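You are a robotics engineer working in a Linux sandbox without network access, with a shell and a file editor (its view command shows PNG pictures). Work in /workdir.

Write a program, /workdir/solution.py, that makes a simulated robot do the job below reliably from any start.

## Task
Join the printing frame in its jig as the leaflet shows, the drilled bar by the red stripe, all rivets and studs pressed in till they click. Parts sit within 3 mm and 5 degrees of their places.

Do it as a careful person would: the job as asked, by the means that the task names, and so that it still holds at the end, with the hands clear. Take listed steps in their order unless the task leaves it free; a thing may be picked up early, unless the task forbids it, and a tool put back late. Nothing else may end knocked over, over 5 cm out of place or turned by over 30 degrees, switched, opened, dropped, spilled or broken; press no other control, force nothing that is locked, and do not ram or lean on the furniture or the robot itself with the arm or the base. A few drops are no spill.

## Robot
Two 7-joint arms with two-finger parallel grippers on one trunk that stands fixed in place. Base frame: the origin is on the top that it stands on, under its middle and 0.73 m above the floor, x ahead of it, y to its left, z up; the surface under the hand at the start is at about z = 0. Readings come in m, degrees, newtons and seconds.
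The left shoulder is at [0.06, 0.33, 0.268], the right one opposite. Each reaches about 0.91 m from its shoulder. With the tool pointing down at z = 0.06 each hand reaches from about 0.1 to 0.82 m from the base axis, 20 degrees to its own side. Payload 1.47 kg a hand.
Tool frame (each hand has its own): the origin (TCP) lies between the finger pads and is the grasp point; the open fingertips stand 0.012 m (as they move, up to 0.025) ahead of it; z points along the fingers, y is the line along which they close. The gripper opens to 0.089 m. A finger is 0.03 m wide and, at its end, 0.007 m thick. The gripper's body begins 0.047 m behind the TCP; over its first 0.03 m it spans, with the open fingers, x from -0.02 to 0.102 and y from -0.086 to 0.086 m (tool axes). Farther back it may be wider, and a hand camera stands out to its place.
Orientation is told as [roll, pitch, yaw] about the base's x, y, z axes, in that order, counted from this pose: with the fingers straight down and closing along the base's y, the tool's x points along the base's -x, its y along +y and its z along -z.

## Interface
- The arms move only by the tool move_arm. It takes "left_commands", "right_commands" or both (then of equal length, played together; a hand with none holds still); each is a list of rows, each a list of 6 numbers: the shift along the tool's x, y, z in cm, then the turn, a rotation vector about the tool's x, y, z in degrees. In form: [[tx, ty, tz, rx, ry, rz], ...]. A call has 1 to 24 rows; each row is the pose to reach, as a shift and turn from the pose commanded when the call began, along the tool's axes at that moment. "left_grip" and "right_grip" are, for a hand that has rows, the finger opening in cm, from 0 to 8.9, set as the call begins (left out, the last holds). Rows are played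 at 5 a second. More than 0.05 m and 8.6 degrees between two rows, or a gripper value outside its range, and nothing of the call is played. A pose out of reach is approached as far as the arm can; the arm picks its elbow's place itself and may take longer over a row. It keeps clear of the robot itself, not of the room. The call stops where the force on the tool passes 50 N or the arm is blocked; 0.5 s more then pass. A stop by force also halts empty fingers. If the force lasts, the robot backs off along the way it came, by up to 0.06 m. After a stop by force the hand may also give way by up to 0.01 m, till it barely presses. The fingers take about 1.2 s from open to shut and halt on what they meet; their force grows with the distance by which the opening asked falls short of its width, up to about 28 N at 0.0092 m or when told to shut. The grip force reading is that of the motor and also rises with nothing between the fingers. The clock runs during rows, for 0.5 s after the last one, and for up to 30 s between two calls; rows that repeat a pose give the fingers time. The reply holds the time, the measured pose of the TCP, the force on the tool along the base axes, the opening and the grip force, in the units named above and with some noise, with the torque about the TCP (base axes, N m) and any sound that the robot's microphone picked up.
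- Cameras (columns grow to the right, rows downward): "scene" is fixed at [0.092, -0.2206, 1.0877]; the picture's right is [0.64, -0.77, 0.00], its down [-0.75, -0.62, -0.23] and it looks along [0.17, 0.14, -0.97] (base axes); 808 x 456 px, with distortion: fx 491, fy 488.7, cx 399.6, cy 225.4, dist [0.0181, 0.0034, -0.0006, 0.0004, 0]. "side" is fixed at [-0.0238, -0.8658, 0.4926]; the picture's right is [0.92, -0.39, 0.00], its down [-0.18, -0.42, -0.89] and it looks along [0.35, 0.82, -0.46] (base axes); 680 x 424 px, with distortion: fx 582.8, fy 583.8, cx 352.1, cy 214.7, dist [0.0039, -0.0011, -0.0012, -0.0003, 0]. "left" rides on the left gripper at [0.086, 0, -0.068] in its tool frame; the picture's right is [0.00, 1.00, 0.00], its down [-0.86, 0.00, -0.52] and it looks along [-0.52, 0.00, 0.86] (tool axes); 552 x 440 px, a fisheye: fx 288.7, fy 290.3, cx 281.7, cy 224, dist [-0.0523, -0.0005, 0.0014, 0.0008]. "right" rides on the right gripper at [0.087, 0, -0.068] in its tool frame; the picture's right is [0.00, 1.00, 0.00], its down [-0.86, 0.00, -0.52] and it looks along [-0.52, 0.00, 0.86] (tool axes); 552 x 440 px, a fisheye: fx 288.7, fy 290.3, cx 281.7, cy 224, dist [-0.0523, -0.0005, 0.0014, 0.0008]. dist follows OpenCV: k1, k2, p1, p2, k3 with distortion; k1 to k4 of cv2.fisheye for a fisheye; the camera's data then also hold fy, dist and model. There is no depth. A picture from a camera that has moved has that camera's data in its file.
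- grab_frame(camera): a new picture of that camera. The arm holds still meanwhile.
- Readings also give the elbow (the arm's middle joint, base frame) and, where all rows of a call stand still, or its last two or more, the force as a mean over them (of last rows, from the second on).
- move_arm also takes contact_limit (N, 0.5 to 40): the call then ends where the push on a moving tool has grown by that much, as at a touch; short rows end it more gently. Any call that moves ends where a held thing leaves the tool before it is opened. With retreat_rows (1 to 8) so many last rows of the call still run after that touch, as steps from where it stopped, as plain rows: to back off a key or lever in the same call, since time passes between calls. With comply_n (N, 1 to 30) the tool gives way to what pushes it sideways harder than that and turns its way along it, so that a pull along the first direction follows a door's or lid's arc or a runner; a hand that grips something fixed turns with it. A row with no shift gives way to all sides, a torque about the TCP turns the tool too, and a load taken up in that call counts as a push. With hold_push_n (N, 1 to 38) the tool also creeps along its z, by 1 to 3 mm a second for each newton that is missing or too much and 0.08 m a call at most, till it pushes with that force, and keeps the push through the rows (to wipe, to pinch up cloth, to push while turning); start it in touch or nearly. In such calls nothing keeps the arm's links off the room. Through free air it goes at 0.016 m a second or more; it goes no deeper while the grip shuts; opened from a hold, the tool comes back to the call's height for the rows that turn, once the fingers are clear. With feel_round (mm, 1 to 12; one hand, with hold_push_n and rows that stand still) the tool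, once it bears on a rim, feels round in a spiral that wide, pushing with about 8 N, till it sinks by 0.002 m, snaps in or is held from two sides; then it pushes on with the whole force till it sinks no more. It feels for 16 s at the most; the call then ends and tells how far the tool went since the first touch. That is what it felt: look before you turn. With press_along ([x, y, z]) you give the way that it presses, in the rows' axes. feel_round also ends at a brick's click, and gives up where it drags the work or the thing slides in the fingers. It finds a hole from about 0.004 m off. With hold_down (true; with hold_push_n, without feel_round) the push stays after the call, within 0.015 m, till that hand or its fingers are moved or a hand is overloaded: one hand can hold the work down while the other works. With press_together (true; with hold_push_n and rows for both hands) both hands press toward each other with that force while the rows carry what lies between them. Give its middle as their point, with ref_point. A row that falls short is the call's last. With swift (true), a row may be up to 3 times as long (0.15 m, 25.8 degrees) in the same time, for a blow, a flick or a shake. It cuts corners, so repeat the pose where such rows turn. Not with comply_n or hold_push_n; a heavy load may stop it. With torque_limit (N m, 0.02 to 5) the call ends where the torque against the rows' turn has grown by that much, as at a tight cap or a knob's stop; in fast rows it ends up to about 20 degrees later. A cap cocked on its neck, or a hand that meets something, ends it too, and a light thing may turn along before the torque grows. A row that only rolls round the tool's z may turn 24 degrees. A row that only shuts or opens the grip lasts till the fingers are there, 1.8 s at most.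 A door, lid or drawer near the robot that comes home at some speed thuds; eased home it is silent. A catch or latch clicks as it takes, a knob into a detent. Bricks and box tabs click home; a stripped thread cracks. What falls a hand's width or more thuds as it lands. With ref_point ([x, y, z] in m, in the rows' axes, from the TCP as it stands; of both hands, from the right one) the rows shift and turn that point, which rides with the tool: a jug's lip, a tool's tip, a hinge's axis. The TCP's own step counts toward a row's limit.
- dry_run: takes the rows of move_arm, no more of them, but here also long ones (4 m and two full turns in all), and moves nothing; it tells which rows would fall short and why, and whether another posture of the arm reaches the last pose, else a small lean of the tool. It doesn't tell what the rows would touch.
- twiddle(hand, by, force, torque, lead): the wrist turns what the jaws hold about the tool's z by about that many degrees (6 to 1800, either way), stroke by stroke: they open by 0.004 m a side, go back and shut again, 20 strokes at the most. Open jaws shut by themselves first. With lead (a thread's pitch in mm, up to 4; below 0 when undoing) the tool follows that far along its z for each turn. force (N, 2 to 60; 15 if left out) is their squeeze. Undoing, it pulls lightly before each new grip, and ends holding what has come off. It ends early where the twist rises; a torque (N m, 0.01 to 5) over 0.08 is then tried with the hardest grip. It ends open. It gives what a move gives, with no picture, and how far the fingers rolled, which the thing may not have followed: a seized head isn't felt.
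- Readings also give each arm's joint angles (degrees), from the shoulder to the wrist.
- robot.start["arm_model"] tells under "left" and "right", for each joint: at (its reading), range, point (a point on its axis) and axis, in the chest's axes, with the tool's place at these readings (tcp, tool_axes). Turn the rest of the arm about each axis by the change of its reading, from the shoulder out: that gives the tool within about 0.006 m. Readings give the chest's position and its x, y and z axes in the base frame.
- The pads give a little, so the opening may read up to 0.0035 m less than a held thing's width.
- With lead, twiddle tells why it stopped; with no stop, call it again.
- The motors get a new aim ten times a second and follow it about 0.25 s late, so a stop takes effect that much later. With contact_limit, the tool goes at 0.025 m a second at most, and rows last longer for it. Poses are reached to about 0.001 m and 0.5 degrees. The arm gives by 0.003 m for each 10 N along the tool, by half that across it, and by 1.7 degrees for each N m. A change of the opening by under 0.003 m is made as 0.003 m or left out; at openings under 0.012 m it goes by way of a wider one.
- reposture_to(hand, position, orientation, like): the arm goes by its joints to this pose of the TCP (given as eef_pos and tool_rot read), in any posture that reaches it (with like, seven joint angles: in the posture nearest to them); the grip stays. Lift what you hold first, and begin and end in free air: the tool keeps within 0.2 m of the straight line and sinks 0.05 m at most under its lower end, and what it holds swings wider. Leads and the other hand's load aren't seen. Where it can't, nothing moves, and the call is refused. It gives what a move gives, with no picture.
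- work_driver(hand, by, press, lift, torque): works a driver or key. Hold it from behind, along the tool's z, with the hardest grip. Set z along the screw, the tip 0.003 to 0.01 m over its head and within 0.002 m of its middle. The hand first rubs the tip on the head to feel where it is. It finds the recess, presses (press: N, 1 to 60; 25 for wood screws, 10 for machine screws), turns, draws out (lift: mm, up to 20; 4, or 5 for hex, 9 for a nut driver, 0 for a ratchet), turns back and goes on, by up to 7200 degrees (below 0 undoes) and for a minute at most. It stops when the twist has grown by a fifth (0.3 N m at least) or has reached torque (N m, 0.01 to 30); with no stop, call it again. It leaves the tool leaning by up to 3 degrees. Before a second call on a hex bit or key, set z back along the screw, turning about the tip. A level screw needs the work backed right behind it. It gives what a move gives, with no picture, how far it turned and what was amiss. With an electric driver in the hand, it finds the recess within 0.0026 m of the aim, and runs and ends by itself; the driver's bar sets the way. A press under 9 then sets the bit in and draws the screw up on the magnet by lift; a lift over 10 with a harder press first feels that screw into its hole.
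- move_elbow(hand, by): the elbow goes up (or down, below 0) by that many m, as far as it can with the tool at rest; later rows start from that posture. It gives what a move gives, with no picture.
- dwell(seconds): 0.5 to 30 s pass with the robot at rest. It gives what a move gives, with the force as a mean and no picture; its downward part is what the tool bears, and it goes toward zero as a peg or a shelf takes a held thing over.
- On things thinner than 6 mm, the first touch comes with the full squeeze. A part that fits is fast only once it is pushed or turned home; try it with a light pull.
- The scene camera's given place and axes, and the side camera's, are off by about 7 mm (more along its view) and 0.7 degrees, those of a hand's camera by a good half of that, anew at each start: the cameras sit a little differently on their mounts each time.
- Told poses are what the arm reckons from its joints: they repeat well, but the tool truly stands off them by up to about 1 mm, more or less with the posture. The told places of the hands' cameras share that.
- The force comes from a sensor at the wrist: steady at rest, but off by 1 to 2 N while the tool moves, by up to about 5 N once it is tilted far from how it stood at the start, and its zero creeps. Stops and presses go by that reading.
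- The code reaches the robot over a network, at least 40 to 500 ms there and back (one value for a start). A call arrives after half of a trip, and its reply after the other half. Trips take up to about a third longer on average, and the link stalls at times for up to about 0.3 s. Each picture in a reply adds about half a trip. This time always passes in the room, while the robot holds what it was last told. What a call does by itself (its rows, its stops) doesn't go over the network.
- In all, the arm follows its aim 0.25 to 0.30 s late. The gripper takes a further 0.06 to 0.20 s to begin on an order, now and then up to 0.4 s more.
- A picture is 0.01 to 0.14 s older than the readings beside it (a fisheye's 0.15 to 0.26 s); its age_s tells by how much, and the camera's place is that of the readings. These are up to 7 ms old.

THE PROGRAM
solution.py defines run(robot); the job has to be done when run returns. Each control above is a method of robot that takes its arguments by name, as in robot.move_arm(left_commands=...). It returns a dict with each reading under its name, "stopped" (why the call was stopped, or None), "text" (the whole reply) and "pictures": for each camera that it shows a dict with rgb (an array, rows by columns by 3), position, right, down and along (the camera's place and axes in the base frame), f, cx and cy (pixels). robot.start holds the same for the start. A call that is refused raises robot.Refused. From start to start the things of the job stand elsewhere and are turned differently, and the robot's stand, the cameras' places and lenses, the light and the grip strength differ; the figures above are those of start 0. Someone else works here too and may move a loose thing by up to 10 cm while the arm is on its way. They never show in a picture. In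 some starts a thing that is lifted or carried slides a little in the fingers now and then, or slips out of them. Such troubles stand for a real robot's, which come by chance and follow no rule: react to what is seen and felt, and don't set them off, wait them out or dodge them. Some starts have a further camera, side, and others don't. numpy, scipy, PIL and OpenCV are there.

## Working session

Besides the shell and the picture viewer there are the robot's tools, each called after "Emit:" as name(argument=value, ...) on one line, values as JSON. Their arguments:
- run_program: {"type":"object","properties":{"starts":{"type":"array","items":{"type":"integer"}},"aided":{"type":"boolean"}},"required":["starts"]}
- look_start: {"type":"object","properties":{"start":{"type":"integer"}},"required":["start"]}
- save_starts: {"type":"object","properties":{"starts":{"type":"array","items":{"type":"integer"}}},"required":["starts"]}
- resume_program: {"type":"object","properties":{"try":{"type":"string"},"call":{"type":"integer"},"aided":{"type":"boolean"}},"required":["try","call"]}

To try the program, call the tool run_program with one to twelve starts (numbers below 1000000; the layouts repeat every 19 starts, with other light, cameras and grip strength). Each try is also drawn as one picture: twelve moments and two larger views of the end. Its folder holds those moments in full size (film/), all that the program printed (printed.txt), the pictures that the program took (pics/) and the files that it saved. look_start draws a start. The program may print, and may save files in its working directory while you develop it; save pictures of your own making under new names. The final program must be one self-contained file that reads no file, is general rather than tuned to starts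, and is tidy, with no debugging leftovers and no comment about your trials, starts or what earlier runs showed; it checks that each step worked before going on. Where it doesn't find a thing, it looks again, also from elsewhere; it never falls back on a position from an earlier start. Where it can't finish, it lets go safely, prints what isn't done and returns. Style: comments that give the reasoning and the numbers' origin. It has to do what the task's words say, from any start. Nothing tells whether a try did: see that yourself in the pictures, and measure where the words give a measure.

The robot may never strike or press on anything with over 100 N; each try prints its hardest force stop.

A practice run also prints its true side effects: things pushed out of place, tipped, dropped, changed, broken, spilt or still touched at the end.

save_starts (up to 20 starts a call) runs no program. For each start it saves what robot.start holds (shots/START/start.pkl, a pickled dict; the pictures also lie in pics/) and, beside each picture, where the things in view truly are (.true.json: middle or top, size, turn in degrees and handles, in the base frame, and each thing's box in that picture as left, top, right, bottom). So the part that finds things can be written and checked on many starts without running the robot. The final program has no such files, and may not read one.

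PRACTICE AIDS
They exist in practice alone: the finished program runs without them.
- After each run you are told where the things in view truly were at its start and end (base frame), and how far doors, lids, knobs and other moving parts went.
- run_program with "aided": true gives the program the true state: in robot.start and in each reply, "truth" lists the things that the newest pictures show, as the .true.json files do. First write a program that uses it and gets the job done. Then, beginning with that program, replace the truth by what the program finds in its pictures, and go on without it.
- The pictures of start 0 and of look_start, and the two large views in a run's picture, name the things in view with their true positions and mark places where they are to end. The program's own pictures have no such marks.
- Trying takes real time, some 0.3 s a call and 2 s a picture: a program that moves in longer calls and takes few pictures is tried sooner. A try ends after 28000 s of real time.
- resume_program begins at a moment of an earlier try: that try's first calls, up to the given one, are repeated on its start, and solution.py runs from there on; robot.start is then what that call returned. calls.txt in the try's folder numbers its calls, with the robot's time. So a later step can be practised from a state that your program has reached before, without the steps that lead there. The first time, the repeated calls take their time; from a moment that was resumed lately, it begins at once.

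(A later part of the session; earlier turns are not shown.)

```bash
cd /workdir && grep -n "" runs/015_start40/trace.txt | awk -F: '/# 381 take/{f=1} f{print; n++} n>22{exit}' | cut -c1-220; echo; grep -n "" runs/015_start40/trace.txt | awk -F: '/# 364 lay down/{f=1} f{print; n++} n>12{exit}' | cut -c1-220;  grep -n "" runs/015_start40/trace.txt | awk -F: '/# 345 survey/{print}' | cut -c1-400
```

```text
591:  # 381 take rivet [0.0, -0.0, 17.1] [-0. -0. -1.] opening 26.7 tool [-0.    0.01 -1.  ]
592:  [382 move r t=717/671 p=[239.6, -267.1, 158.3] r=[0.1, -12.0, -68.0] F=[-0.3, -0.4, 0.0] w=26.4/0 q=[21, -61, 12, 172, -2, 70, -84] {'right_grip': 2.67} ] err=[0.0, 0.0, 0.2, 0.0, -0.1, 0.0]
593:  [refused reposture_to: it found no way there; nothing moved]
594:  [383 repo r t=720/673 p=[445.2, -301.3, 259.5] r=[63.5, -5.3, -112.9] F=[0.8, -0.6, -0.6] w=26.4/0 q=[-24, -51, 34, 167, -69, 9, 7] dq=0  ]
595:  [refused reposture_to: it found no way there; nothing moved]
596:  [384 repo r t=722/674 p=[396.7, -281.8, 152.7] r=[40.9, 11.2, -115.6] F=[0.5, -0.4, -1.0] w=26.4/0 q=[-47, -46, 45, 165, -102, -22, 52] dq=1  ]
597:  [refused reposture_to: it found no way there; nothing moved]
598:  [385 repo r t=724/675 p=[323.6, -288.3, 106.7] r=[19.6, 12.1, -130.7] F=[0.2, -0.1, -0.4] w=26.4/0 q=[-58, -43, 51, 164, -119, -37, 76] dq=1  ]
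599:  [refused reposture_to: it found no way there; nothing moved]
600:  [386 repo r t=725/676 p=[277.5, -293.1, 95.7] r=[9.0, 7.7, -140.0] F=[-0.2, 0.2, -0.9] w=26.4/0 q=[-64, -42, 54, 163, -127, -44, 87] dq=0  ]
601:  [refused reposture_to: it found no way there; nothing moved]
602:  [387 repo r t=726/677 p=[253.0, -296.3, 94.6] r=[4.0, 4.5, -145.0] F=[-0.5, 0.3, -0.2] w=26.4/0 q=[-67, -42, 55, 163, -132, -49, 92] dq=0  ]
603:  [refused reposture_to: it found no way there; nothing moved]
604:  # 387 TROUBLE a move of the right arm is refused: it found no way there; nothing moved
605:  # 387 ===== third rivet 4 t=726
606:  [388 repo r t=730/679 p=[361.5, -74.6, 206.1] r=[0.1, 5.1, 121.1] F=[-0.3, 0.3, -0.1] w=26.4/0 q=[35, -12, 8, 133, -4, 60, 103] dq=2  ]
607:  [389 dwel r t=731/680 p=[362.1, -74.6, 206.0] r=[0.0, 5.2, 121.1] F=[-0.1, 0.2, 0.0] w=26.4/0 q=[35, -12, 8, 133, -4, 60, 103] {'seconds': 0.5} ]
608:  [390 picture 82 right]
609:  [391 repo r t=734/683 p=[365.8, -51.5, 206.5] r=[-0.1, 4.9, -118.9] F=[-0.3, 0.0, -0.1] w=26.4/0 q=[33, -13, 8, 135, 4, 53, -23] dq=0  ]
610:  [392 dwel r t=736/684 p=[365.8, -51.5, 206.5] r=[-0.1, 4.9, -119.0] F=[-0.4, 0.1, -0.2] w=26.4/0 q=[33, -13, 8, 135, 4, 53, -23] {'seconds': 0.5} ]
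611:  [393 picture 83 right]
612:  [394 repo r t=739/686 p=[343.3, -59.4, 206.2] r=[-0.1, 4.8, 1.0] F=[-0.4, 0.0, 0.1] w=26.4/0 q=[35, -11, 7, 131, 5, 63, -142] dq=4  ]
613:  [395 dwel r t=740/687 p=[343.3, -59.4, 206.2] r=[-0.1, 4.8, 0.9] F=[-0.4, 0.0, 0.1] w=26.4/0 q=[35, -11, 7, 131, 5, 63, -142] {'seconds': 0.5} ]

565:  # 364 lay down [250.0, -300.0, 18.0] [ 0.82  0.   -0.57] fall 3.9 tool [-0.39  0.02 -0.92]
566:  [365 repo r t=684/639 p=[332.4, -232.1, 146.9] r=[0.1, -0.1, 84.6] F=[-0.3, -0.4, 0.0] w=31.5/28 q=[9, -31, 11, 159, 7, 52, 109] dq=0  ]
567:  [366 repo r t=689/645 p=[258.6, -293.6, 145.2] r=[-20.8, 9.9, -68.2] F=[-1.1, 0.2, 0.0] w=31.5/28 q=[4, -28, 2, 156, 4, 75, -110] dq=0  ]
568:  [367 repo r t=690/646 p=[258.4, -293.2, 95.4] r=[-20.8, 9.9, -68.2] F=[-0.9, 0.1, 0.1] w=31.5/28 q=[4, -21, 2, 160, 5, 64, -110] dq=0  ]
569:  [368 move r t=692/648 p=[258.7, -293.4, 55.1] r=[-20.8, 9.9, -68.3] F=[-1.1, 0.1, 0.2] w=31.5/28 q=[5, -13, 2, 162, 5, 54, -111] {'contact_limit': 8} ] err=[0.1, -0.2, -0.2, -0.0, 0.0, -0.0]
570:  [369 move r t=697/653 p=[258.3, -293.9, 35.6] r=[-20.8, 9.9, -68.3] F=[-1.1, 0.5, 0.2] w=31.5/28 q=[5, -9, 2, 163, 5, 49, -111] {'contact_limit': 3} ] err=[-0.3, -0.7, 0.3, -0.0, 0.0, -0.0]
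571:  # 369 at 0.32840948437594386
572:  [370 move r t=698/654 p=[258.2, -293.9, 35.5] r=[-20.8, 9.9, -68.3] F=[-1.1, 0.5, 0.2] w=39.6/0 q=[5, -9, 2, 163, 5, 49, -111] {'right_grip': 3.95} ] err=[-0.4, -0.7, 0.2, -0.0, 0.0, -0.0]
573:  [371 move r t=701/656 p=[266.9, -293.2, 53.6] r=[-20.8, 9.9, -68.3] F=[-1.0, 0.0, -0.1] w=39.6/0 q=[5, -11, 2, 161, 5, 53, -111] {'contact_limit': 10} ] err=[0.5, 0.4, -0.1, -0.0, 0.0, -0.0]
574:  [372 move r t=702/657 p=[265.1, -293.4, 103.7] r=[-20.7, 9.8, -68.3] F=[-0.7, -0.1, 0.2] w=39.6/0 q=[5, -21, 2, 158, 4, 65, -110]  ] err=[-1.3, 0.2, 0.0, -0.1, -0.1, -0.1]
575:  # 372 ===== third rivet 3 t=702
576:  [373 repo r t=705/659 p=[253.7, -302.7, 114.4] r=[0.0, -11.9, -158.1] F=[-0.4, 0.0, -0.1] w=39.6/0 q=[5, -39, 6, 168, 2, 62, -14] dq=0  ]
577:  [374 dwel r t=706/660 p=[253.9, -302.7, 114.4] r=[0.0, -11.9, -158.0] F=[-0.6, 0.0, -0.1] w=39.6/0 q=[5, -39, 6, 168, 2, 62, -14] {'seconds': 0.5} ]
519:  # 345 survey [ 0.36 -0.24  0.02] [('stud', [489.1, -436.2, 33.0, -0.0, 0.0, 0.0]), ('rivet', [336.6, -225.6, 7.8, -45.8, 78.3, -97.6]), ('rivet', [335.0, -220.9, 16.4, -41.6, 41.3, -118.7]), ('stud', [459.1, -487.2, 33.0, 0.0, -0.0, -0.0]), ('rivet', [351.3, -469.3, 15.4, 43.4, -81.6, -100.9])]
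```

```bash
cd /workdir && awk '/===== first stud 1 /,0' runs/015_start50/trace.txt | grep "=====\|take\|lay down\|TROUBLE\|drag\| # [0-9]* pin \|in hand\|width\|tip" | cut -c1-170 | head -30;  echo; grep "=====\|take\|lay down\|TROUBLE\|drag\|  down out\|down out\|tip (" runs/015_start53/trace.txt | cut -c1-150; for d in runs/015*; do echo $d $(grep -c "pressed.*True" $d/trace.txt) stir $(grep -c "stirred" $d/trace.txt) tips $(grep -c "tip (" $d/trace.txt) downs $(grep -c " down out" $d/trace.txt) lay $(grep -c "lay down" $d/trace.txt) refused $(grep -c "\[refused" $d/trace.txt); done
```

```text
  # 469 ===== first stud 1 t=981
  # 478 pin [394.2, -353.5, 32.1] -> [394.3, -353.8, 31.9] [ 0. -0. -1.] [0.75 0.  ]
  # 478 take stud [0.0, 0.0, 27.1] [-0. -0.  1.] opening 30.8 tool [ 0. -0. -1.]
  # 486 width 19.5 of 19.8
  # 487 TROUBLE the stud has slipped out of the fingers
  # 487 ===== first stud 2 t=1016
  # 518 pin [397.7, -293.5, 33.0] -> [397.8, -294.0, 32.0] [ 0. -0. -1.] [0.75 0.  ]
  # 518 take stud [-0.0, 0.0, 27.1] [-0. -0.  1.] opening 30.8 tool [ 0. -0. -1.]
  # 526 width 19.5 of 19.8
  # 532 in hand [-0.4 -0.1  0. ] [0.1, -0.1, -0.0] support 0.62
  # 534 tip (0, 0) sunk 11.2 of 11.5
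  # 547 ===== second stud 1 t=1135
  # 556 pin [393.2, -352.6, 33.0] -> [393.4, -353.2, 31.9] [-0. -0. -1.] [0.68 0.  ]
  # 556 take stud [0.0, 0.0, 27.1] [-0. -0.  1.] opening 30.8 tool [-0. -0. -1.]
  # 564 width 19.5 of 19.8
  # 572 in hand [ 0.5 -0.1  1. ] [-0.0, -0.5, -0.0] support 0.73
  # 574 tip (0, 0) sunk 11.7 of 11.5
  # 588 ===== last look 1 t=1213

  # 0 ===== drilled long bar 1 t=0
  # 48 take drilled bar [-38.0, -0.0, 21.0] [-0. -0.  1.] opening 44.0 tool [-0.  0. -1.]
  # 54 TROUBLE the fingers met something on their way to the drilled bar
  # 54 ===== drilled long bar 2 t=105
  # 76 take drilled bar [-37.0, 0.0, 16.2] [-0.21 -0.    0.98] opening 44.0 tool [-0.21  0.   -0.98]
  # 93 down out -1.5 aside 0.0 [-0.6 -0.6 -0.3]
  # 99 ===== plain long bar 1 t=198
  # 99 take plain bar [-38.0, 0.0, 21.0] [0. 0. 1.] opening 44.0 tool [-0.  0. -1.]
  # 108 TROUBLE the plain bar has slipped out of the fingers
  # 108 ===== plain long bar 2 t=215
  # 129 take plain bar [-38.0, 0.0, 21.0] [-0.  0.  1.] opening 44.0 tool [-0. -0. -1.]
  # 146 down out -1.5 aside 0.0 [-2.   0.8 -1.3]
  # 152 ===== first short bar 1 t=303
  # 152 take short bar [-13.0, 0.0, 21.0] [ 0. -0.  1.] opening 44.0 tool [ 0. -0. -1.]
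  # 160 TROUBLE the short bar has slipped out of the fingers
  # 160 ===== first short bar 2 t=320
  # 182 take short bar [-11.5, 0.0, 31.4] [0.41 0.   0.91] opening 44.0 tool [-0.33  0.11 -0.94]
  # 199 down out 1.0 aside 0.0 [ 0.9  0.  -0.6]
  # 205 ===== second short bar 1 t=403
  # 205 take short bar [-13.0, 0.0, 21.0] [ 0. -0.  1.] opening 44.0 tool [-0.  0. -1.]
  # 222 down out 1.0 aside 0.0 [ 0.7 -0.5 -0.5]
  # 228 ===== first rivet 1 t=441
  # 260 take rivet [0.0, -0.0, 26.3] [-0.  0.  1.] opening 26.7 tool [ 0.  0. -1.]
  # 276 tip (0, 0) sunk 18.7 of 18.5
  # 290 ===== second rivet 1 t=559
  # 299 take rivet [13.0, -5.0, 16.6] [-0.13  0.98  0.17] opening 43.1 tool [-0.17  0.05 -0.98]
  # 309 lay down [460.0, -510.0, 10.5] [ 0.98  0.   -0.21] fall 2.9 tool [-0.04  0.02 -1.  ]
  # 315 ===== second rivet 2 t=609
  # 324 take rivet [-7.6, 0.0, 24.1] [-0.91 -0.    0.41] opening 26.7 tool [ 0.21  0.01 -0.98]
  # 336 TROUBLE the rivet has slipped out of the fingers
  # 336 ===== second rivet 3 t=648
  # 366 take rivet [-5.0, 0.0, 20.6] [-1. -0.  0.] opening 26.7 tool [-0.03 -0.   -1.  ]
  # 376 lay down [490.0, -510.0, 7.7] [-0.49  0.85 -0.21] fall 0.0 tool [ 0.1  -0.18 -0.98]
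  # 384 ===== second rivet 4 t=748
  # 393 take rivet [-7.6, -0.0, 23.4] [-0.91 -0.    0.41] opening 26.7 tool [-0.1   0.17 -0.98]
  # 413 tip (0, 0) sunk 11.4 of 11.7
  # 428 ===== third rivet 1 t=826
  # 437 take rivet [-9.5, 0.0, 24.0] [0.19 0.   0.98] opening 26.7 tool [ 0.35  0.54 -0.76]
  # 461 tip (0, 0) sunk 13.2 of 13.2
  # 474 ===== fourth rivet 1 t=908
  # 483 take rivet [5.3, 4.9, 18.5] [-0.1  -0.97  0.21] opening 43.1 tool [ 0.  0. -1.]
  # 493 lay down [550.0, -270.0, 7.6] [-0.49  0.85 -0.21] fall 0.0 tool [ 0.02  0.01 -1.  ]
  # 499 ===== fourth rivet 2 t=964
  # 512 take rivet [-7.6, 0.0, 24.1] [-0.91 -0.    0.41] opening 26.7 tool [-0.1   0.18 -0.98]
  # 527 TROUBLE the rivet has slipped out of the fingers
  # 527 ===== fourth rivet 3 t=1015
  # 557 take rivet [-7.6, 0.0, 23.4] [-0.91  0.    0.41] opening 26.7 tool [-0.13 -0.16 -0.98]
  # 575 tip (0, 0) sunk 12.2 of 12.2
  # 588 ===== first stud 1 t=1127
  # 597 take stud [0.0, -0.0, 27.1] [-0. -0.  1.] opening 30.8 tool [ 0. -0. -1.]
  # 613 tip (0, 0) sunk 11.8 of 11.5
  # 627 ===== second stud 1 t=1195
  # 636 take stud [0.0, 0.0, 27.1] [-0.  0.  1.] opening 30.8 tool [ 0. -0. -1.]
  # 654 tip (0, 0) sunk 11.4 of 11.5
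  # 668 ===== last look 1 t=1266
runs/015_start38 6 stir 0 tips 6 downs 4 lay 3 refused 1
runs/015_start39 3 stir 0 tips 3 downs 4 lay 16 refused 1
runs/015_start40 2 stir 0 tips 2 downs 4 lay 9 refused 40
runs/015_start41 6 stir 0 tips 6 downs 4 lay 0 refused 4
runs/015_start43 6 stir 0 tips 6 downs 4 lay 2 refused 2
runs/015_start44 6 stir 0 tips 6 downs 4 lay 1 refused 0
runs/015_start45 5 stir 0 tips 5 downs 4 lay 15 refused 1
runs/015_start46 6 stir 0 tips 6 downs 4 lay 4 refused 0
runs/015_start47 6 stir 0 tips 6 downs 4 lay 2 refused 1
runs/015_start50 6 stir 0 tips 6 downs 4 lay 5 refused 0
runs/015_start52 6 stir 0 tips 6 downs 4 lay 2 refused 0
runs/015_start53 6 stir 0 tips 6 downs 4 lay 3 refused 4
```

```bash
cd /workdir; wc -l src/*.py; cat src/ff_grips.py
```

```text
    80 src/a_geom.py
    74 src/b_shapes.py
    87 src/bb_parts.py
   125 src/c_kin.py
   329 src/d_vision.py
   279 src/dd_find.py
   398 src/e_room.py
    68 src/f_scene.py
   150 src/ff_grips.py
   604 src/g_job.py
     9 src/z_run.py
  2203 total


# ---------------------------------------------------------------------------
# Ways to take a part, and to lay it down again
# ---------------------------------------------------------------------------

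# The tool's pose, the opening before and after the fingers shut, and the part in the tool's frame.
Grip = collections.namedtuple("Grip", "T opening width load")

# Places between the pads: across the finger, and back from its tip.
PAD_PLACES = np.array([(x, 0, -depth) for x in np.arange(-13.5, 13.6, 1.5) for depth in np.arange(1.5, 13, 0.75)]) * MM
LEAST_FREE = 9 * MM  # of a held pin's shank must stand clear of the fingers, to go into its hole


def bar_grips(bar):
    """Ways to take a bar from above by two faces, as (cost, grip)."""
    along = bar.T[:3, 0]
    up = unit(Z - (Z @ along) * along)
    # A bar that leans on something rolls square as the fingers shut.
    roll = max((0, 90, 180, 270), key=lambda roll: bar.T[:3, :3] @ rot(X, roll) @ Z @ up)
    level = pose(bar.position, np.column_stack([along, np.cross(up, along), up]) @ rot(X, -roll))
    width = 24 * MM if roll % 180 else 26 * MM
    # The camera sees 95 mm along the bar on its own side, so the grip is that near to an end.
    # The fingers cover the upper 16 mm; of a bar that has to be rolled over, only 10 mm.
    usual, rise = (0, 3 * MM) if roll else (half_length(bar) - 92 * MM, -4 * MM)
    for end, offset, pitch in itertools.product((1, -1), {usual, 0, -0.035, 0.055}, (0, 12, -12, 24, -24)):
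        R = axes_from(-up, np.cross(-up, end * along)) @ rot(Y, pitch)
        tip = bar.position + end * offset * along
        tip[2] = max(tip[2] + rise, (TIMBER + 3) * MM) + 15 * MM * abs(R[2, 0])
        T = pose(tip - fingertip(width) * R[:, 2], R)
        for opening, cost in ((0.044, 0), (0.035, 0.7)):
            yield cost + abs(pitch) / 12 + 1.5 * (offset != usual), Grip(T, opening, width, bar.at(inv(T) @ level))


def free_shank(shank, head, width, length):
    """How far a pin's tip stands out from the fingers, with its head's middle at a point of the tool's frame."""
    corners = np.array([(x, 0, fingertip(width) - z) for x in (-15 * MM, 15 * MM) for z in (0, 0.04)])
    return length + HEAD_MIDDLE + head @ shank - (corners @ shank).max()


def across_head(shank, slants):
    """Tool axes that shut across a pin, as (cost, axes). A slant is the angle from fingers to shank."""
    if abs(shank[2]) > 0.9:
        closings = [(0, unit(np.cross(shank, rot(Z, yaw) @ X))) for yaw in range(0, 360, 30)]
    else:
        closings = [(abs(roll) / 12, side * rot(shank, roll) @ unit(np.cross(shank, Z)))
                    for side in (1, -1) for roll in (0, 20, -20)]
    for (cost, closing), slant in itertools.product(closings, slants):
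        R = axes_from(rot(closing, slant) @ shank, closing)
        if R[2, 2] < -0.45:
            yield cost, R


def pin_holds(pin, to_insert):
    """Tool axes for a pin, as (cost, axes, width, the points that should lie between the pads)."""
    shank, (width, length) = -pin.T[:3, 2], pin_size(pin)
    head = apply(pin.T, np.outer(HEAD_MIDDLE + np.linspace(-4, 4, 9) * MM, Z))  # it touches along a line
    if to_insert:
        for cost, R in across_head(shank, (0, 20, -20) if shank[2] < -0.9 else range(-66, 67, 11)):
            yield cost + (shank[2] < -0.9) * angle(R[:, 2], shank) / 25, R, width, head
        return
    # Only to lay it down elsewhere; a shank that points up is turned far by a slanting tool.
    for cost, R in across_head(shank, range(-180, 180, 15)):
        yield cost + abs(angle(R[:, 2], shank) - 80) / 30, R, width, head
    # By a wall there is no room for a finger beside the head. The fingers then shut along the wall,
    # on the pin's two ends; a pin that lies very askew turns between them till they have its head.
    ways = [*itertools.product(range(-78, 79, 6), [0]), *itertools.product((0, 8, -8), (0.5, 1))]
    for skew, share in ways if abs(shank[2]) < 0.75 else ():
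        closing = unit(rot(Z, skew) @ (shank * [1, 1, share]))
        if angle(closing, shank) < 18 or abs(shank[2]) < 0.45:
            reach = pin.corners() @ closing
            ends = apply(pin.T, np.outer([HEAD_MIDDLE, -length * np.cos(np.radians(skew))], Z))
            ends += ((reach.max() + reach.min()) / 2 - ends.mean(0) @ closing) * closing
            for side in (1, -1):
                R = axes_from(closing[2] * closing - Z, side * closing)
                yield 1 + angle(closing, shank) / 20, R, np.ptp(reach), ends


def pin_grips(pin, things, to_insert):
    """Ways to take a pin, as (cost, grip); with `to_insert` only those that leave its shank free."""
    near = [thing for thing in things if thing.gap(pin.position) < 0.06]
    for cost, R, width, points in pin_holds(pin, to_insert):
        middle, places = points.mean(0), PAD_PLACES + fingertip(width) * Z
        on_pad = places[:, None] + (points - middle) @ R
        margin = np.minimum(15 * MM - np.abs(on_pad[..., 0]), fingertip(width) - on_pad[..., 2])
        hold = step(margin, 0.5 * MM, 4 * MM).mean(1)
        costs = np.where(hold > 0.57, 5 * (1 - hold) + np.abs(places[:, 0]) / 0.05, np.inf)
        if to_insert:
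            free = free_shank(-pin.T[:3, 2] @ R, places, *pin_size(pin))
            costs += np.where(free > LEAST_FREE, np.maximum(14 * MM - free, 0) / (3 * MM), np.inf)
        usable = np.flatnonzero(np.isfinite(costs))
        for play, extra in ((11 * MM, 0), (6 * MM, 1)) if len(usable) else ():
            swept = np.vstack([hand_shape(width + play).fingers, hand_shape(width).fingers])
            fingers = middle + (swept - places[usable, None]) @ R.T
            room = np.minimum(fingers[..., 2].min(1), room_around(fingers, 0, near, 4 * MM))
            total = np.where(room > 1.1 * MM, costs[usable] + np.maximum(2 * MM - room, 0) / MM, np.inf)
            if np.isfinite(total.min()):
                T = pose(middle - R @ places[usable[total.argmin()]], R)
                yield cost + extra + total.min(), Grip(T, width + play, width, pin.at(inv(T) @ pin.T))


def bar_rests(load, jig):
    """Tool poses that put a held bar on the jig's plate or the timber board, as (cost, floor, pose).

    The hand can roll by 55 degrees there. That is 12 degrees past the bar's balance, so a bar that
    lay on its side or its back settles a quarter turn nearer to upright.
    """
    spots = [(np.hypot(x, y) / 60, jig.T @ seat(x, y, PLATE, yaw))
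             for x, y, yaw in itertools.product((0, 15, -15), (0, 25, -25, 47, -47), (0, 180))]
    spots += [(0.5 + abs(y) / 100, pose((*LAID_OUT["bars"], 0)) @ seat(0, 0, TIMBER, yaw) @ seat(0, y, 0))
              for y, yaw in itertools.product((0, 30, -30, 60, -60), (0, 90, 180, 270))]
    for (cost, spot), roll in itertools.product(spots, (0, 35, -35, 125, -125)):
        T = spot @ pose(axes=rot(X, roll)) @ inv(load.T)
        if T[2, 2] < -0.5 and (roll == 0 or abs(T[2, 1]) > 0.8):
            yield cost, spot[2, 3], T


def pin_rests(load, near, things):
    """Tool poses that put a held pin on a free spot of the table, as (cost, floor, pose)."""
    # A pin rolls in a circle of 75 mm at most, and the table's edge may be as near as y = -0.6.
    spots = grid(((0.22, 0.56), (-0.51, 0.48)), 0.005, 0.03).reshape(-1, 3)
    room = room_around(spots[:, None], 0, [FIXTURES, *things], 0.09)
    on_timber = np.linalg.norm(spots[:, :2] - LAID_OUT["bars"], axis=1) < 0.24
    costs = (0.09 - room) / 0.02 + np.linalg.norm(spots - near, axis=1) / 0.15 + 5 * on_timber
    costs += step(spots[:, 1], -0.45, -0.51)
    # A pin that lies on the table has its shank 12 degrees down; it topples into that from near by.
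    for k, yaw, rise in itertools.product(np.argsort(costs)[:12:4], range(0, 360, 60), (-12, 0, 20, 35, -35, -55)):
        R = axes_from(rot(Z, yaw) @ rot(Y, -rise) @ X, -Z) @ axes_from(-load.T[:3, 2], Z - 0.02 * X).T
        if R[2, 2] < -0.5:
            yield costs[k] + abs(rise + 12) / 15, 0, pose(spots[k] - R @ load.position, R)


def pin_drags(pin, things):
    """Ways to draw a pin clear with the shut fingertips on its top, as (cost, tool pose, shift)."""
    corners, axis = pin.corners(), apply(pin.T, np.outer([HEAD_MIDDLE, -pin_size(pin)[1]], Z))
    spots = grid([(at - 0.08, at + 0.08) for at in pin.position[:2]], corners[:, 2].min() + 4 * MM).reshape(-1, 3)
    walls = spots[room_around(spots[:, None], 0, [FIXTURES, *things]) < 0]

    def gain(way):
        passing = axis[:, None] + np.outer((0.2, 0.5, 1), way)
        room = np.linalg.norm((passing[:, :, None] - walls)[..., :2], axis=3).min(2, initial=0.04)
        return room.sum() - 0.1 * np.linalg.norm((pin.position + way)[:2] - LAID_OUT["pins"])

    way = max((0.03 * rot(Z, yaw) @ X for yaw in range(0, 360, 15)), key=gain)
    top = corners[corners[:, 2].argmax()] + fingertip(0) * Z
    # A pin that rolls falls behind, so as much of the fingertips as may be should trail it.
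    for yaw, x, y in itertools.product(range(0, 360, 15), (-10, -5, 0, 5, 10), (-3.5, 0, 3.5)):
        T = looking_down(top, yaw) @ pose((x * MM, y * MM, 0))
        if hand_room(shifted(T, way), hand_shape(0), things) > 1 * MM:
            yield (T[:3, 3] - top) @ unit(way) / (8 * MM) - abs(T[:3, 0] @ unit(way)) + 2, T, way
```

```bash
cd /workdir; sed -n 1,420p src/g_job.py
```

```text
# ---------------------------------------------------------------------------
# The job
# ---------------------------------------------------------------------------

ATTEMPTS = 16  # at one step, before the job is given up

# How far things may seem off from close by; that takes in the arm's own error in the posture.
SEEN_CLOSE = np.array([3 * MM, 3 * MM, 1.5 * MM, 0.006, 0.006, 0.02])
BAR_BELOW = np.array([5 * MM, 5 * MM, 1 * MM, 0.015, 0.015, 0.03])
PIN_BELOW = np.array([2 * MM, 2 * MM, 0.3 * MM, 0.001, 0.001, 0.01])
BAR_IN_HAND = np.array([4 * MM, 0.3 * MM, 3 * MM, 0.005, 0.08, 0.005])
PIN_IN_HAND = np.array([1 * MM, 0.3 * MM, 0.7 * MM, 0.01, 0.03, 0.01])
BAR_IN_JIG = np.array([1 * MM, 3 * MM, HELD, HELD, HELD, 0.03])
PIN_IN_HOLE = np.array([0.5 * MM, 0.5 * MM, 4 * MM, 0.02, 0.02, 0.001])


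class Job:
    def __init__(self, robot):
        self.scene = Scene()
        self.left, self.right = self.arms = [Arm(robot, name, self.scene) for name in ("left", "right")]
        self.left.other, self.right.other = self.right, self.left
        self.done = set()
        self.attempts = collections.Counter()
        self.misses = 0  # grasps that have failed in a row
        self.tried = []  # where parts were reached for since the last step was done
        self.leads = []  # places to look at again, where a part was lost or laid down
        self.bearings = {}  # the pictures by which each arm's camera was calibrated
        self.in_doubt = False  # whether the jig and what is in it have to be looked over
        self.closed_up = False

    def undone(self):
        return [name for name in STEPS if name not in self.done]

    def work(self):
        """Goes through the steps. After trouble it backs off, looks again and carries on from what it sees."""
        while True:
            name = (self.undone() + ["last look"])[0]
            self.attempts[name] += 1
            if self.attempts[name] > ATTEMPTS:
                return
            checkpoint(self, name)
            try:
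                for arm in self.arms:
                    arm.back_off()
                self.get_bearings()
                if self.in_doubt or name not in STEPS:
                    self.look_over()
                if not self.undone():
                    return
                self.do_step(self.undone()[0])
            except Trouble as trouble:
                print("%s: %s" % (name, trouble))
                note('TROUBLE', trouble)
                self.leads += trouble.places
                self.in_doubt = True
            except (ValueError, IndexError) as error:  # pictures that show nothing of use leave a fit without data
                print("%s: a measurement failed (%s)" % (name, error))
                note('TROUBLE', __import__('traceback').format_exc())
                self.in_doubt = True

    def do_step(self, name):
        scene, kind = self.scene, STEPS[name][0]
        if name not in scene.built:
            arm = self.holder()
            if arm is None:
                self.make_ready(name)
                arm = self.fetch(name)
            if arm is None:
                return
            arm.tries += 1
            plan = arm.load.kind == kind and arm.tries < 3 and self.plan_set(arm, arm.load, name)
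            if not plan:
                return self.lay_down(arm)
            (self.set_bar if kind in BARS else self.set_pin)(arm, name, *plan[1])
        if kind in PINS:
            self.press_pin(name)
        self.done.add(name)
        self.tried = []

    def finish(self):
        """Lays down what is still held, and takes both hands away."""
        for arm in self.arms:
            for action in (Arm.back_off, self.lay_down, Arm.park):
                try:
                    if arm.load or action != self.lay_down:
                        action(arm)
                except Trouble as trouble:
                    print("at the end: %s" % trouble)

    def holder(self):
        return next((arm for arm in self.arms if arm.load), None)

    def use(self, arm):
        if not arm.other.parked():
            arm.other.park()
        return arm

    def arms_for(self, point):
        """Both arms, the one on the point's side first."""
        return self.arms if point[1] > 0 else self.arms[::-1]

    # -- finding

    def find_jig(self, arm, distance, pitches):
        """Finds the jig, wherever it has got to, and returns the pictures of it."""
        scene, turn = self.scene, 11 * sum(self.attempts.values()) - 11
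        for y in (None, 0, -0.2, 0.2):
            rough = scene.jig if y is None else find_jig(arm.inspect(np.array([0.33, y, 0]), 0.38, [20], turn))
            if rough:
                views = arm.inspect(rough.position, distance, pitches, turn)
                jig = find_jig(views)
                if jig:
                    scene.move_jig(jig)
                    return views
        raise Trouble("the jig isn't to be seen")

    def get_bearings(self):
        """Learns from the jig how each hand's camera sits, and finds the leaflet in the same pictures."""
        scene = self.scene
        for arm in self.arms:
            if arm.name not in self.bearings:
                views = self.find_jig(self.use(arm), 0.31, (20, -15, 20, 0, 20))
                calibrate(arm.camera, views, scene.jig)
                self.bearings[arm.name] = views
                if len(self.bearings) == 2:
                    scene.leaflet = find_leaflet(sum(self.bearings.values(), [])) or BACK_OF_TABLE

    def look_over(self):
        """Measures the jig and the parts in it anew. What isn't in its place has to be done again."""
        scene = self.scene
        views = self.find_jig(self.holder() or self.use(self.busiest()), 0.3, (5, 5, 5))
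        # What has clicked in doesn't come out again.
        fast = [other for name in self.done if STEPS[name][0] in PINS for other in (name, *scene.pierced(name))]
        for name in list(scene.built):
            if not self.sight_built(views, scene.jig.T, name) and name not in fast:
                self.leads.append(scene.built.pop(name).position)
                self.done.discard(name)
                self.closed_up = False
        self.in_doubt = False

    def busiest(self):
        return self.right if self.left.parked() else self.left

    def survey(self, spot, kind, turn):
        """Looks at the table round a spot from four sides, for bars or for pins."""
        scene, radius = self.scene, 0.22
        spot = np.r_[np.clip(spot[:2], (0.2, -0.5), (0.5, 0.45)), 0.02]
        views = self.use(self.arms_for(spot)[0]).inspect(spot, 0.32, (0, 0, 0, 0), turn)
        if kind in BARS:
            scene.forget(BARS, spot, radius)
            count = sum(max(scene.missing(other), 0) for other in BARS)
            scene.loose += find_bars(views, scene.things(), spot, radius, max(count, 1))
        else:
            board = find_board(views)
            if board and np.linalg.norm(board.position - spot) < radius + 0.05:
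                scene.board = board
            self.find_pins(views, spot, radius)
        note('survey', np.round(spot, 2), [(t.kind, tw(t.T)) for t in scene.loose])

    def find_pins(self, views, spot, radius):
        """The pins round a spot, in place of those known there: first the standing ones, then the surest."""
        scene = self.scene
        earlier = scene.forget(PINS, spot, radius)
        holes = apply(scene.board.T, np.array(BOARD_HOLES) * MM) if scene.board else []
        pins = pins_in_holes(views, [at for at in holes if np.abs(at - spot)[:2].max() < radius], scene.things())
        for kind in PINS:
            # Something else may have been taken for a pin, so one more than is missing is looked for.
            while sum(pin.kind == kind for pin in pins) <= scene.missing(kind):
                known = scene.things() + pins
                unclaimed = [pin for pin in earlier if pin.kind == kind and room_around(pin.position[None], 0, pins) > 0]
                pin = loose_pin(views, itertools.chain(unclaimed, likely_pins(views, kind, known, spot, radius)), known)
                if pin is None:
                    break
                pins.append(pin)
        scene.loose = pins + scene.loose
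        return pins

    def doubt(self, part):
        """How often the hand has gone for a part at this very place, and the step still isn't done."""
        return sum(np.linalg.norm(place - part.position) < 8 * MM for place in self.tried)

    def seek(self, kind, turn):
        """The loose parts of a kind, the most promising first.

        It looks where parts were lost, and then farther and farther off till there is a promising one.
        """
        def known():
            return sorted((part for part in self.scene.loose if part.kind == kind), key=self.doubt)

        home = np.array(LAID_OUT["bars" if kind in BARS else "pins"])
        last = self.leads[-1][:2] if self.leads else home
        spots = [home] + sorted(np.array(ELSEWHERE), key=lambda spot: np.linalg.norm(spot - last))
        while self.leads or (spots and all(self.doubt(part) == 4 for part in known())):
            spot = self.leads.pop() if self.leads else spots.pop(0)
            self.leads = [lead for lead in self.leads if np.linalg.norm(lead[:2] - spot[:2]) > 0.08]
            self.survey(spot, kind, turn)
        if not known():
            raise Trouble("no %s is to be seen" % kind)
        return known()

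    def inspect_pin(self, arm, pin, turn):
        """The pin, measured from close by and from three sides, as are its neighbours."""
        scene = self.scene
        views = self.use(arm).inspect(pin.position, 0.18, (-12, -12, -12), turn)
        if scene.board and scene.board.gap(pin.position) < 0.06:
            board, share = best_fit([scene.board], views, SEEN_CLOSE, (8, 5, 3), scene.things(but=scene.board))
            note('board', tw(inv(scene.board.T) @ board.T), 'support %.2f' % share)
            if share < 0.45:
                scene.board = None
                scene.forget(PINS, board.position, 0.2)
                raise Trouble("the rivets' board isn't where it was", board.position)
            scene.board = board
        found = [other for other in self.find_pins(views, pin.position, 0.045) if other.kind == pin.kind]
        if not found:
            raise Trouble("a %s isn't where it was" % pin.kind, *[pin.position] * (scene.missing(pin.kind) > 0))
        found = min(found, key=lambda other: np.linalg.norm(other.position - pin.position))
        note('pin', tw(pin.T)[:3], '->', tw(found.T)[:3], np.round(-found.T[:3, 2], 2), np.round(pin_evidence(found, views, scene.things(but=found)), 2))
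        return found

    def sight_jig(self, view):
        """The jig's pose as the arm has to take it in the posture of this view."""
        scene = self.scene
        jig, share = best_fit([scene.jig], [view], SEEN_CLOSE, (8, 5, 3, 3), scene.things(but=scene.jig))
        note('jig', tw(inv(scene.jig.T) @ jig.T), 'support %.2f' % share)
        if share < 0.4:
            raise Trouble("the jig isn't where it was")
        return jig.T

    def sight_built(self, views, jig, name):
        """Whether views that show the jig at the pose `jig` show a part in its place; it is measured if so."""
        scene = self.scene
        part, place, change = scene.built[name], jig @ STEPS[name][1], jig @ inv(scene.jig.T)
        others = [thing.at(change @ thing.T) for thing in scene.things(but=part)]
        local = inv(place) @ change @ part.T
        if part.kind in BARS:
            # Only long bars can have slid inward; lengthwise the stops leave 1.3 mm of play.
            local[0, 3], inward = 0, -np.sign(STEPS[name][1][1, 3]) * Y
            guesses = [part.at(place @ shifted(local, by * MM * inward)) for by in (0, 7, 14)]
            seen, share = best_fit(guesses, views, BAR_IN_JIG, (6, 4, 3), others, place[:3, :3], 0.6)
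            local = inv(place) @ seen.T
            local[0, 3] = np.clip(local[0, 3], -1.3 * MM, 1.3 * MM)
        else:
            guesses = [part.at(shifted(place, by * MM * Z)) for by in (1, 7, 13)]
            seen, share = best_fit(guesses, views, PIN_IN_HOLE, (6, 4, 3), others, enough=0.5)
            local = inv(place) @ seen.T
        note('built', name, tw(inv(place) @ seen.T), 'support %.2f' % share)
        there = share > (0.5 if part.kind in BARS else 0.22)
        if there:
            scene.built[name] = part.at(scene.place(name) @ local)
        return there

    def sight_hole(self, view, name):
        """The mouth of the hole for a pin, as the arm has to take it in the posture of this view."""
        scene = self.scene
        jig, place, holes = self.sight_jig(view), scene.place(name), []
        for other in scene.pierced(name):
            self.sight_built([view], jig, other)
            bar = scene.built[other]
            marks = apply(bar.T, [solid.middle for solid in bar.solids if solid.marking])
            holes.append(marks[np.linalg.norm(marks - place[:3, 3], axis=1).argmin()])
        # At a corner the pin has to pass the holes of two bars.
        place[:2, 3] = np.mean(holes, axis=0)[:2]
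        note('hole', np.round(apply(inv(scene.place(name)), holes) / MM, 1).tolist())
        return jig @ inv(scene.jig.T) @ place

    def sight_load(self, arm):
        """Measures how the held part sits in the fingers, and returns the picture."""
        view, load = arm.look(), arm.load
        view.held = []
        if load.kind in BARS:
            slides = [(0, 0, 0), (0, 0, 5), (0, 0, -5), (0, 6, 0), (8, 0, 0), (-8, 0, 0), (0, 0, 11), (0, 0, -11)]
            spread, reaches, enough, least = BAR_IN_HAND, (14, 8, 5, 3, 3), 0.6, 0.4
        else:
            slides = [(0, 0, 0), (3, 0, 0), (-3, 0, 0), (0, 3, 0)]
            spread, reaches, enough, least = PIN_IN_HAND, (8, 5, 3, 3), 0.4, 0.15
        pad = pose(fingertip(arm.opening) * Z - 8 * MM * Z)  # a part slides on the pads, and pivots there
        guesses = [load.at(view.tool @ pad @ pose((x * MM, 0, z * MM), rot(Y, turn)) @ inv(pad) @ load.T)
                   for x, z, turn in slides]
        seen, share = best_fit(guesses, [view], spread, reaches, self.scene.things(), view.tool[:3, :3], enough)
        note('in hand', np.round((apply(inv(view.tool), seen.position) - load.position) / MM, 1), tw(inv(view.tool) @ seen.T @ inv(load.T))[3:], 'support %.2f' % share)
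        if share < least:
            raise Trouble("the %s has shifted in the fingers" % load.kind)
        arm.load, view.held = seen.at(inv(view.tool) @ seen.T), [seen]
        return view

    # -- taking parts

    def plan_set(self, arm, load, name, start=None):
        """For putting in a held part: (cost, (its pose at its place as it is let go, postures)), or None."""
        things, place = self.scene.things(), self.scene.place(name)
        if load.kind in BARS:
            opening, lift, ways = 0.038, 0.07, [upright(0, 0, 0, yaw) for yaw in (0, 180)]
        else:
            width, length = pin_size(load)
            free = free_shank(-load.T[:3, 2], apply(load.T, HEAD_MIDDLE * Z), width, length)
            if free < LEAST_FREE - 1.5 * MM or abs(load.T[1, 2]) > 0.2:
                return None
            out = max(length - free + 1.5 * MM, 2.5 * MM)  # the last 2 mm are left to the press
            opening, lift, ways = width + 10 * MM, 0.05, [upright(0, 0, out, yaw) for yaw in range(0, 360, 20)]

        def planner(way):
            T = place @ way @ inv(load.T)
            plan = T[2, 2] < -0.3 and arm.plan_reach(T, opening, things, lift, start)
            return plan and (plan[0], (plan[0], (way, plan[1])))

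        best = cheapest((0, None, lambda way=way: planner(way)) for way in ways)

    def plan_take(self, arm, choices, name=None):
        """The best of some (cost, grip, part), as ((grip, part), postures), or None.

        With a step's name, the grip must also serve to put the part in.
        """
        onward = {}

        def planner(grip, part):
            take = arm.plan_reach(grip.T, grip.opening, self.scene.things(but=part), 0.07)
            if not take or name is None:
                return take
            # The way on depends on little but how the part sits in the hand.
            key = tuple(np.round(grip.load.T[:3, 2], 2)) + tuple(np.round(grip.load.position / 0.02))
            if key not in onward:
                onward[key] = self.plan_set(arm, grip.load, name, take[1][0])
            return onward[key] and (take[0] + onward[key][0], take[1])

        # After grasps that failed, chance has a say, so that the same one isn't tried over and over.
        chance = np.random.default_rng(self.misses)
        return cheapest((cost + chance.uniform(0, 2 * max(self.misses - 1, 0)), (grip, part),
                         lambda way=(grip, part): planner(*way)) for cost, grip, part in choices)

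    def fetch(self, name):
        """Takes a part for a step, to put it in or else to lay it down better. Returns the arm that has it."""
        scene, kind, turn = self.scene, STEPS[name][0], 11 * self.attempts[name] - 11
        parts = self.seek(kind, turn)
        self.tried.append(parts[0].position)
        for arm in self.arms_for(parts[0].position):
            self.use(arm)
            if kind in BARS:
                direct = rough = [(cost, grip, parts[0]) for cost, grip in bar_grips(parts[0])]
            else:
                parts = [self.inspect_pin(arm, parts[0], turn)]
                pin, others = parts[0], scene.things(but=parts[0])
                direct, rough = (((cost, grip, pin) for cost, grip in pin_grips(pin, others, to_insert))
                                 for to_insert in (True, False))
                # The slope of a pin that leans with its shank up can't be measured well enough.
                direct = direct if pin.T[2, 2] > 0.1 else ()
            best = self.plan_take(arm, direct, name) or self.plan_take(arm, rough)
            if kind in PINS and (not best or self.misses > 2) and pin.T[2, 2] < 0.9 and self.drag(arm, pin):
                return None
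            if best:
                return self.take(arm, *best[0], best[1])
        raise Trouble("there is no way to take a %s" % kind)

    def take(self, arm, grip, part, postures):
        scene, others, is_bar = self.scene, self.scene.things(but=part), part.kind in BARS
        note('take', part.kind, tw(grip.load.T)[:3], np.round(-grip.load.T[:3, 2], 2), 'opening %.1f' % (grip.opening / MM), 'tool', np.round(grip.T[:3, 2], 2))
        arm.set_opening(grip.opening)
        arm.travel(postures[0])
        scene.loose = [other for other in scene.loose if other is not part]
        self.misses += 1
        with losing(part.position):
            if not is_bar:
                arm.ease(shifted(grip.T, 0.04 * Z))
            spread, reaches = (BAR_BELOW, (10, 6, 4, 3)) if is_bar else (PIN_BELOW, (8, 5, 3, 3))
            seen, share = best_fit([part], [arm.look()], spread, reaches, others)
            note('below', np.round((seen.position - part.position) / MM, 1), tw(seen.T @ inv(part.T))[3:], 'support %.2f' % share)
            if share < (0.5 if is_bar else 0.3):
                raise Trouble("the %s isn't where it was" % part.kind)
            turn = Rotation.from_matrix((seen.T @ inv(part.T))[:3, :3]).as_rotvec(degrees=True)[2]
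            T = upright(*seen.position[:2], 0, turn) @ shifted(grip.T, -part.position * [1, 1, 0])
            arm.ease(shifted(T, 0.028 * Z))
            # A touch on the last 2 mm is the table, which is a little nearer than it looked.
            if arm.feel(T, 1.5 * MM) and arm.T[2, 3] > T[2, 3] + 2 * MM:
                raise Trouble("the fingers met something on their way to the %s" % part.kind)
            arm.set_opening(0)
            note('width %.1f of %.1f' % (arm.opening / MM, grip.width / MM))
            least = grip.width if is_bar else pin_size(part)[0]
            if not least - 4 * MM < arm.opening < grip.width + 2.5 * MM:
                arm.set_opening(grip.opening)
                raise Trouble("the fingers missed the %s" % part.kind)
        off = (inv(arm.T) @ T)[:3, 3] * [1, 0, 1]
        arm.load, arm.tries, self.misses = grip.load.at(shifted(grip.load.T, off)), 0, 0
        arm.ease(shifted(T, 0.025 * Z), 30)
        arm.move(shifted(T, 0.07 * Z))
        return arm

    def drag(self, arm, pin):
        """Draws a pin out of a spot that is too tight for the fingers. Returns whether there was a way."""
        scene, others = self.scene, self.scene.things(but=pin)
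        best = cheapest((cost, (T, way), lambda T=T: arm.plan_reach(T, 0, others, 0.06))
                        for cost, T, way in pin_drags(pin, others))
        if not best:
            return False
        (T, way), postures = best
        note('drag', tw(T)[:3], np.round(way / MM), np.round(T[:3, 0], 2))
        arm.set_opening(0)
        arm.travel(postures[0])
        scene.loose, self.misses = [other for other in scene.loose if other is not pin], 0
        with losing(pin.position):
            arm.ease(shifted(T, 0.012 * Z))
            if not arm.feel(shifted(T, -3 * MM * Z), 0.6 * MM, 2):
                raise Trouble("the %s isn't where it was" % pin.kind)
        arm.push(5, np.outer(np.linspace(-0.2, 1, 24).clip(0), way))
        scene.loose.insert(0, pin.at(shifted(pin.T, way / 2)))
        arm.move(shifted(arm.aim, 0.06 * Z))
        return True

    def lay_down(self, arm):
        """Lays the held part on a free spot, turned toward the way in which it is best taken."""
        scene, load, things = self.scene, arm.load, self.scene.things()
        opening = arm.opening + (4 * MM if load.kind in BARS else 8 * MM)
        hand, part = hand_shape(opening).points, apply(load.T, skin(load.solids, 10 * MM))
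        if load.kind in BARS:
            rests = bar_rests(load, scene.jig)
        else:
            rests = pin_rests(load, arm.T[:3, 3] * [1, 1, 0], things)
        options = []
        for cost, floor, T in rests:
```

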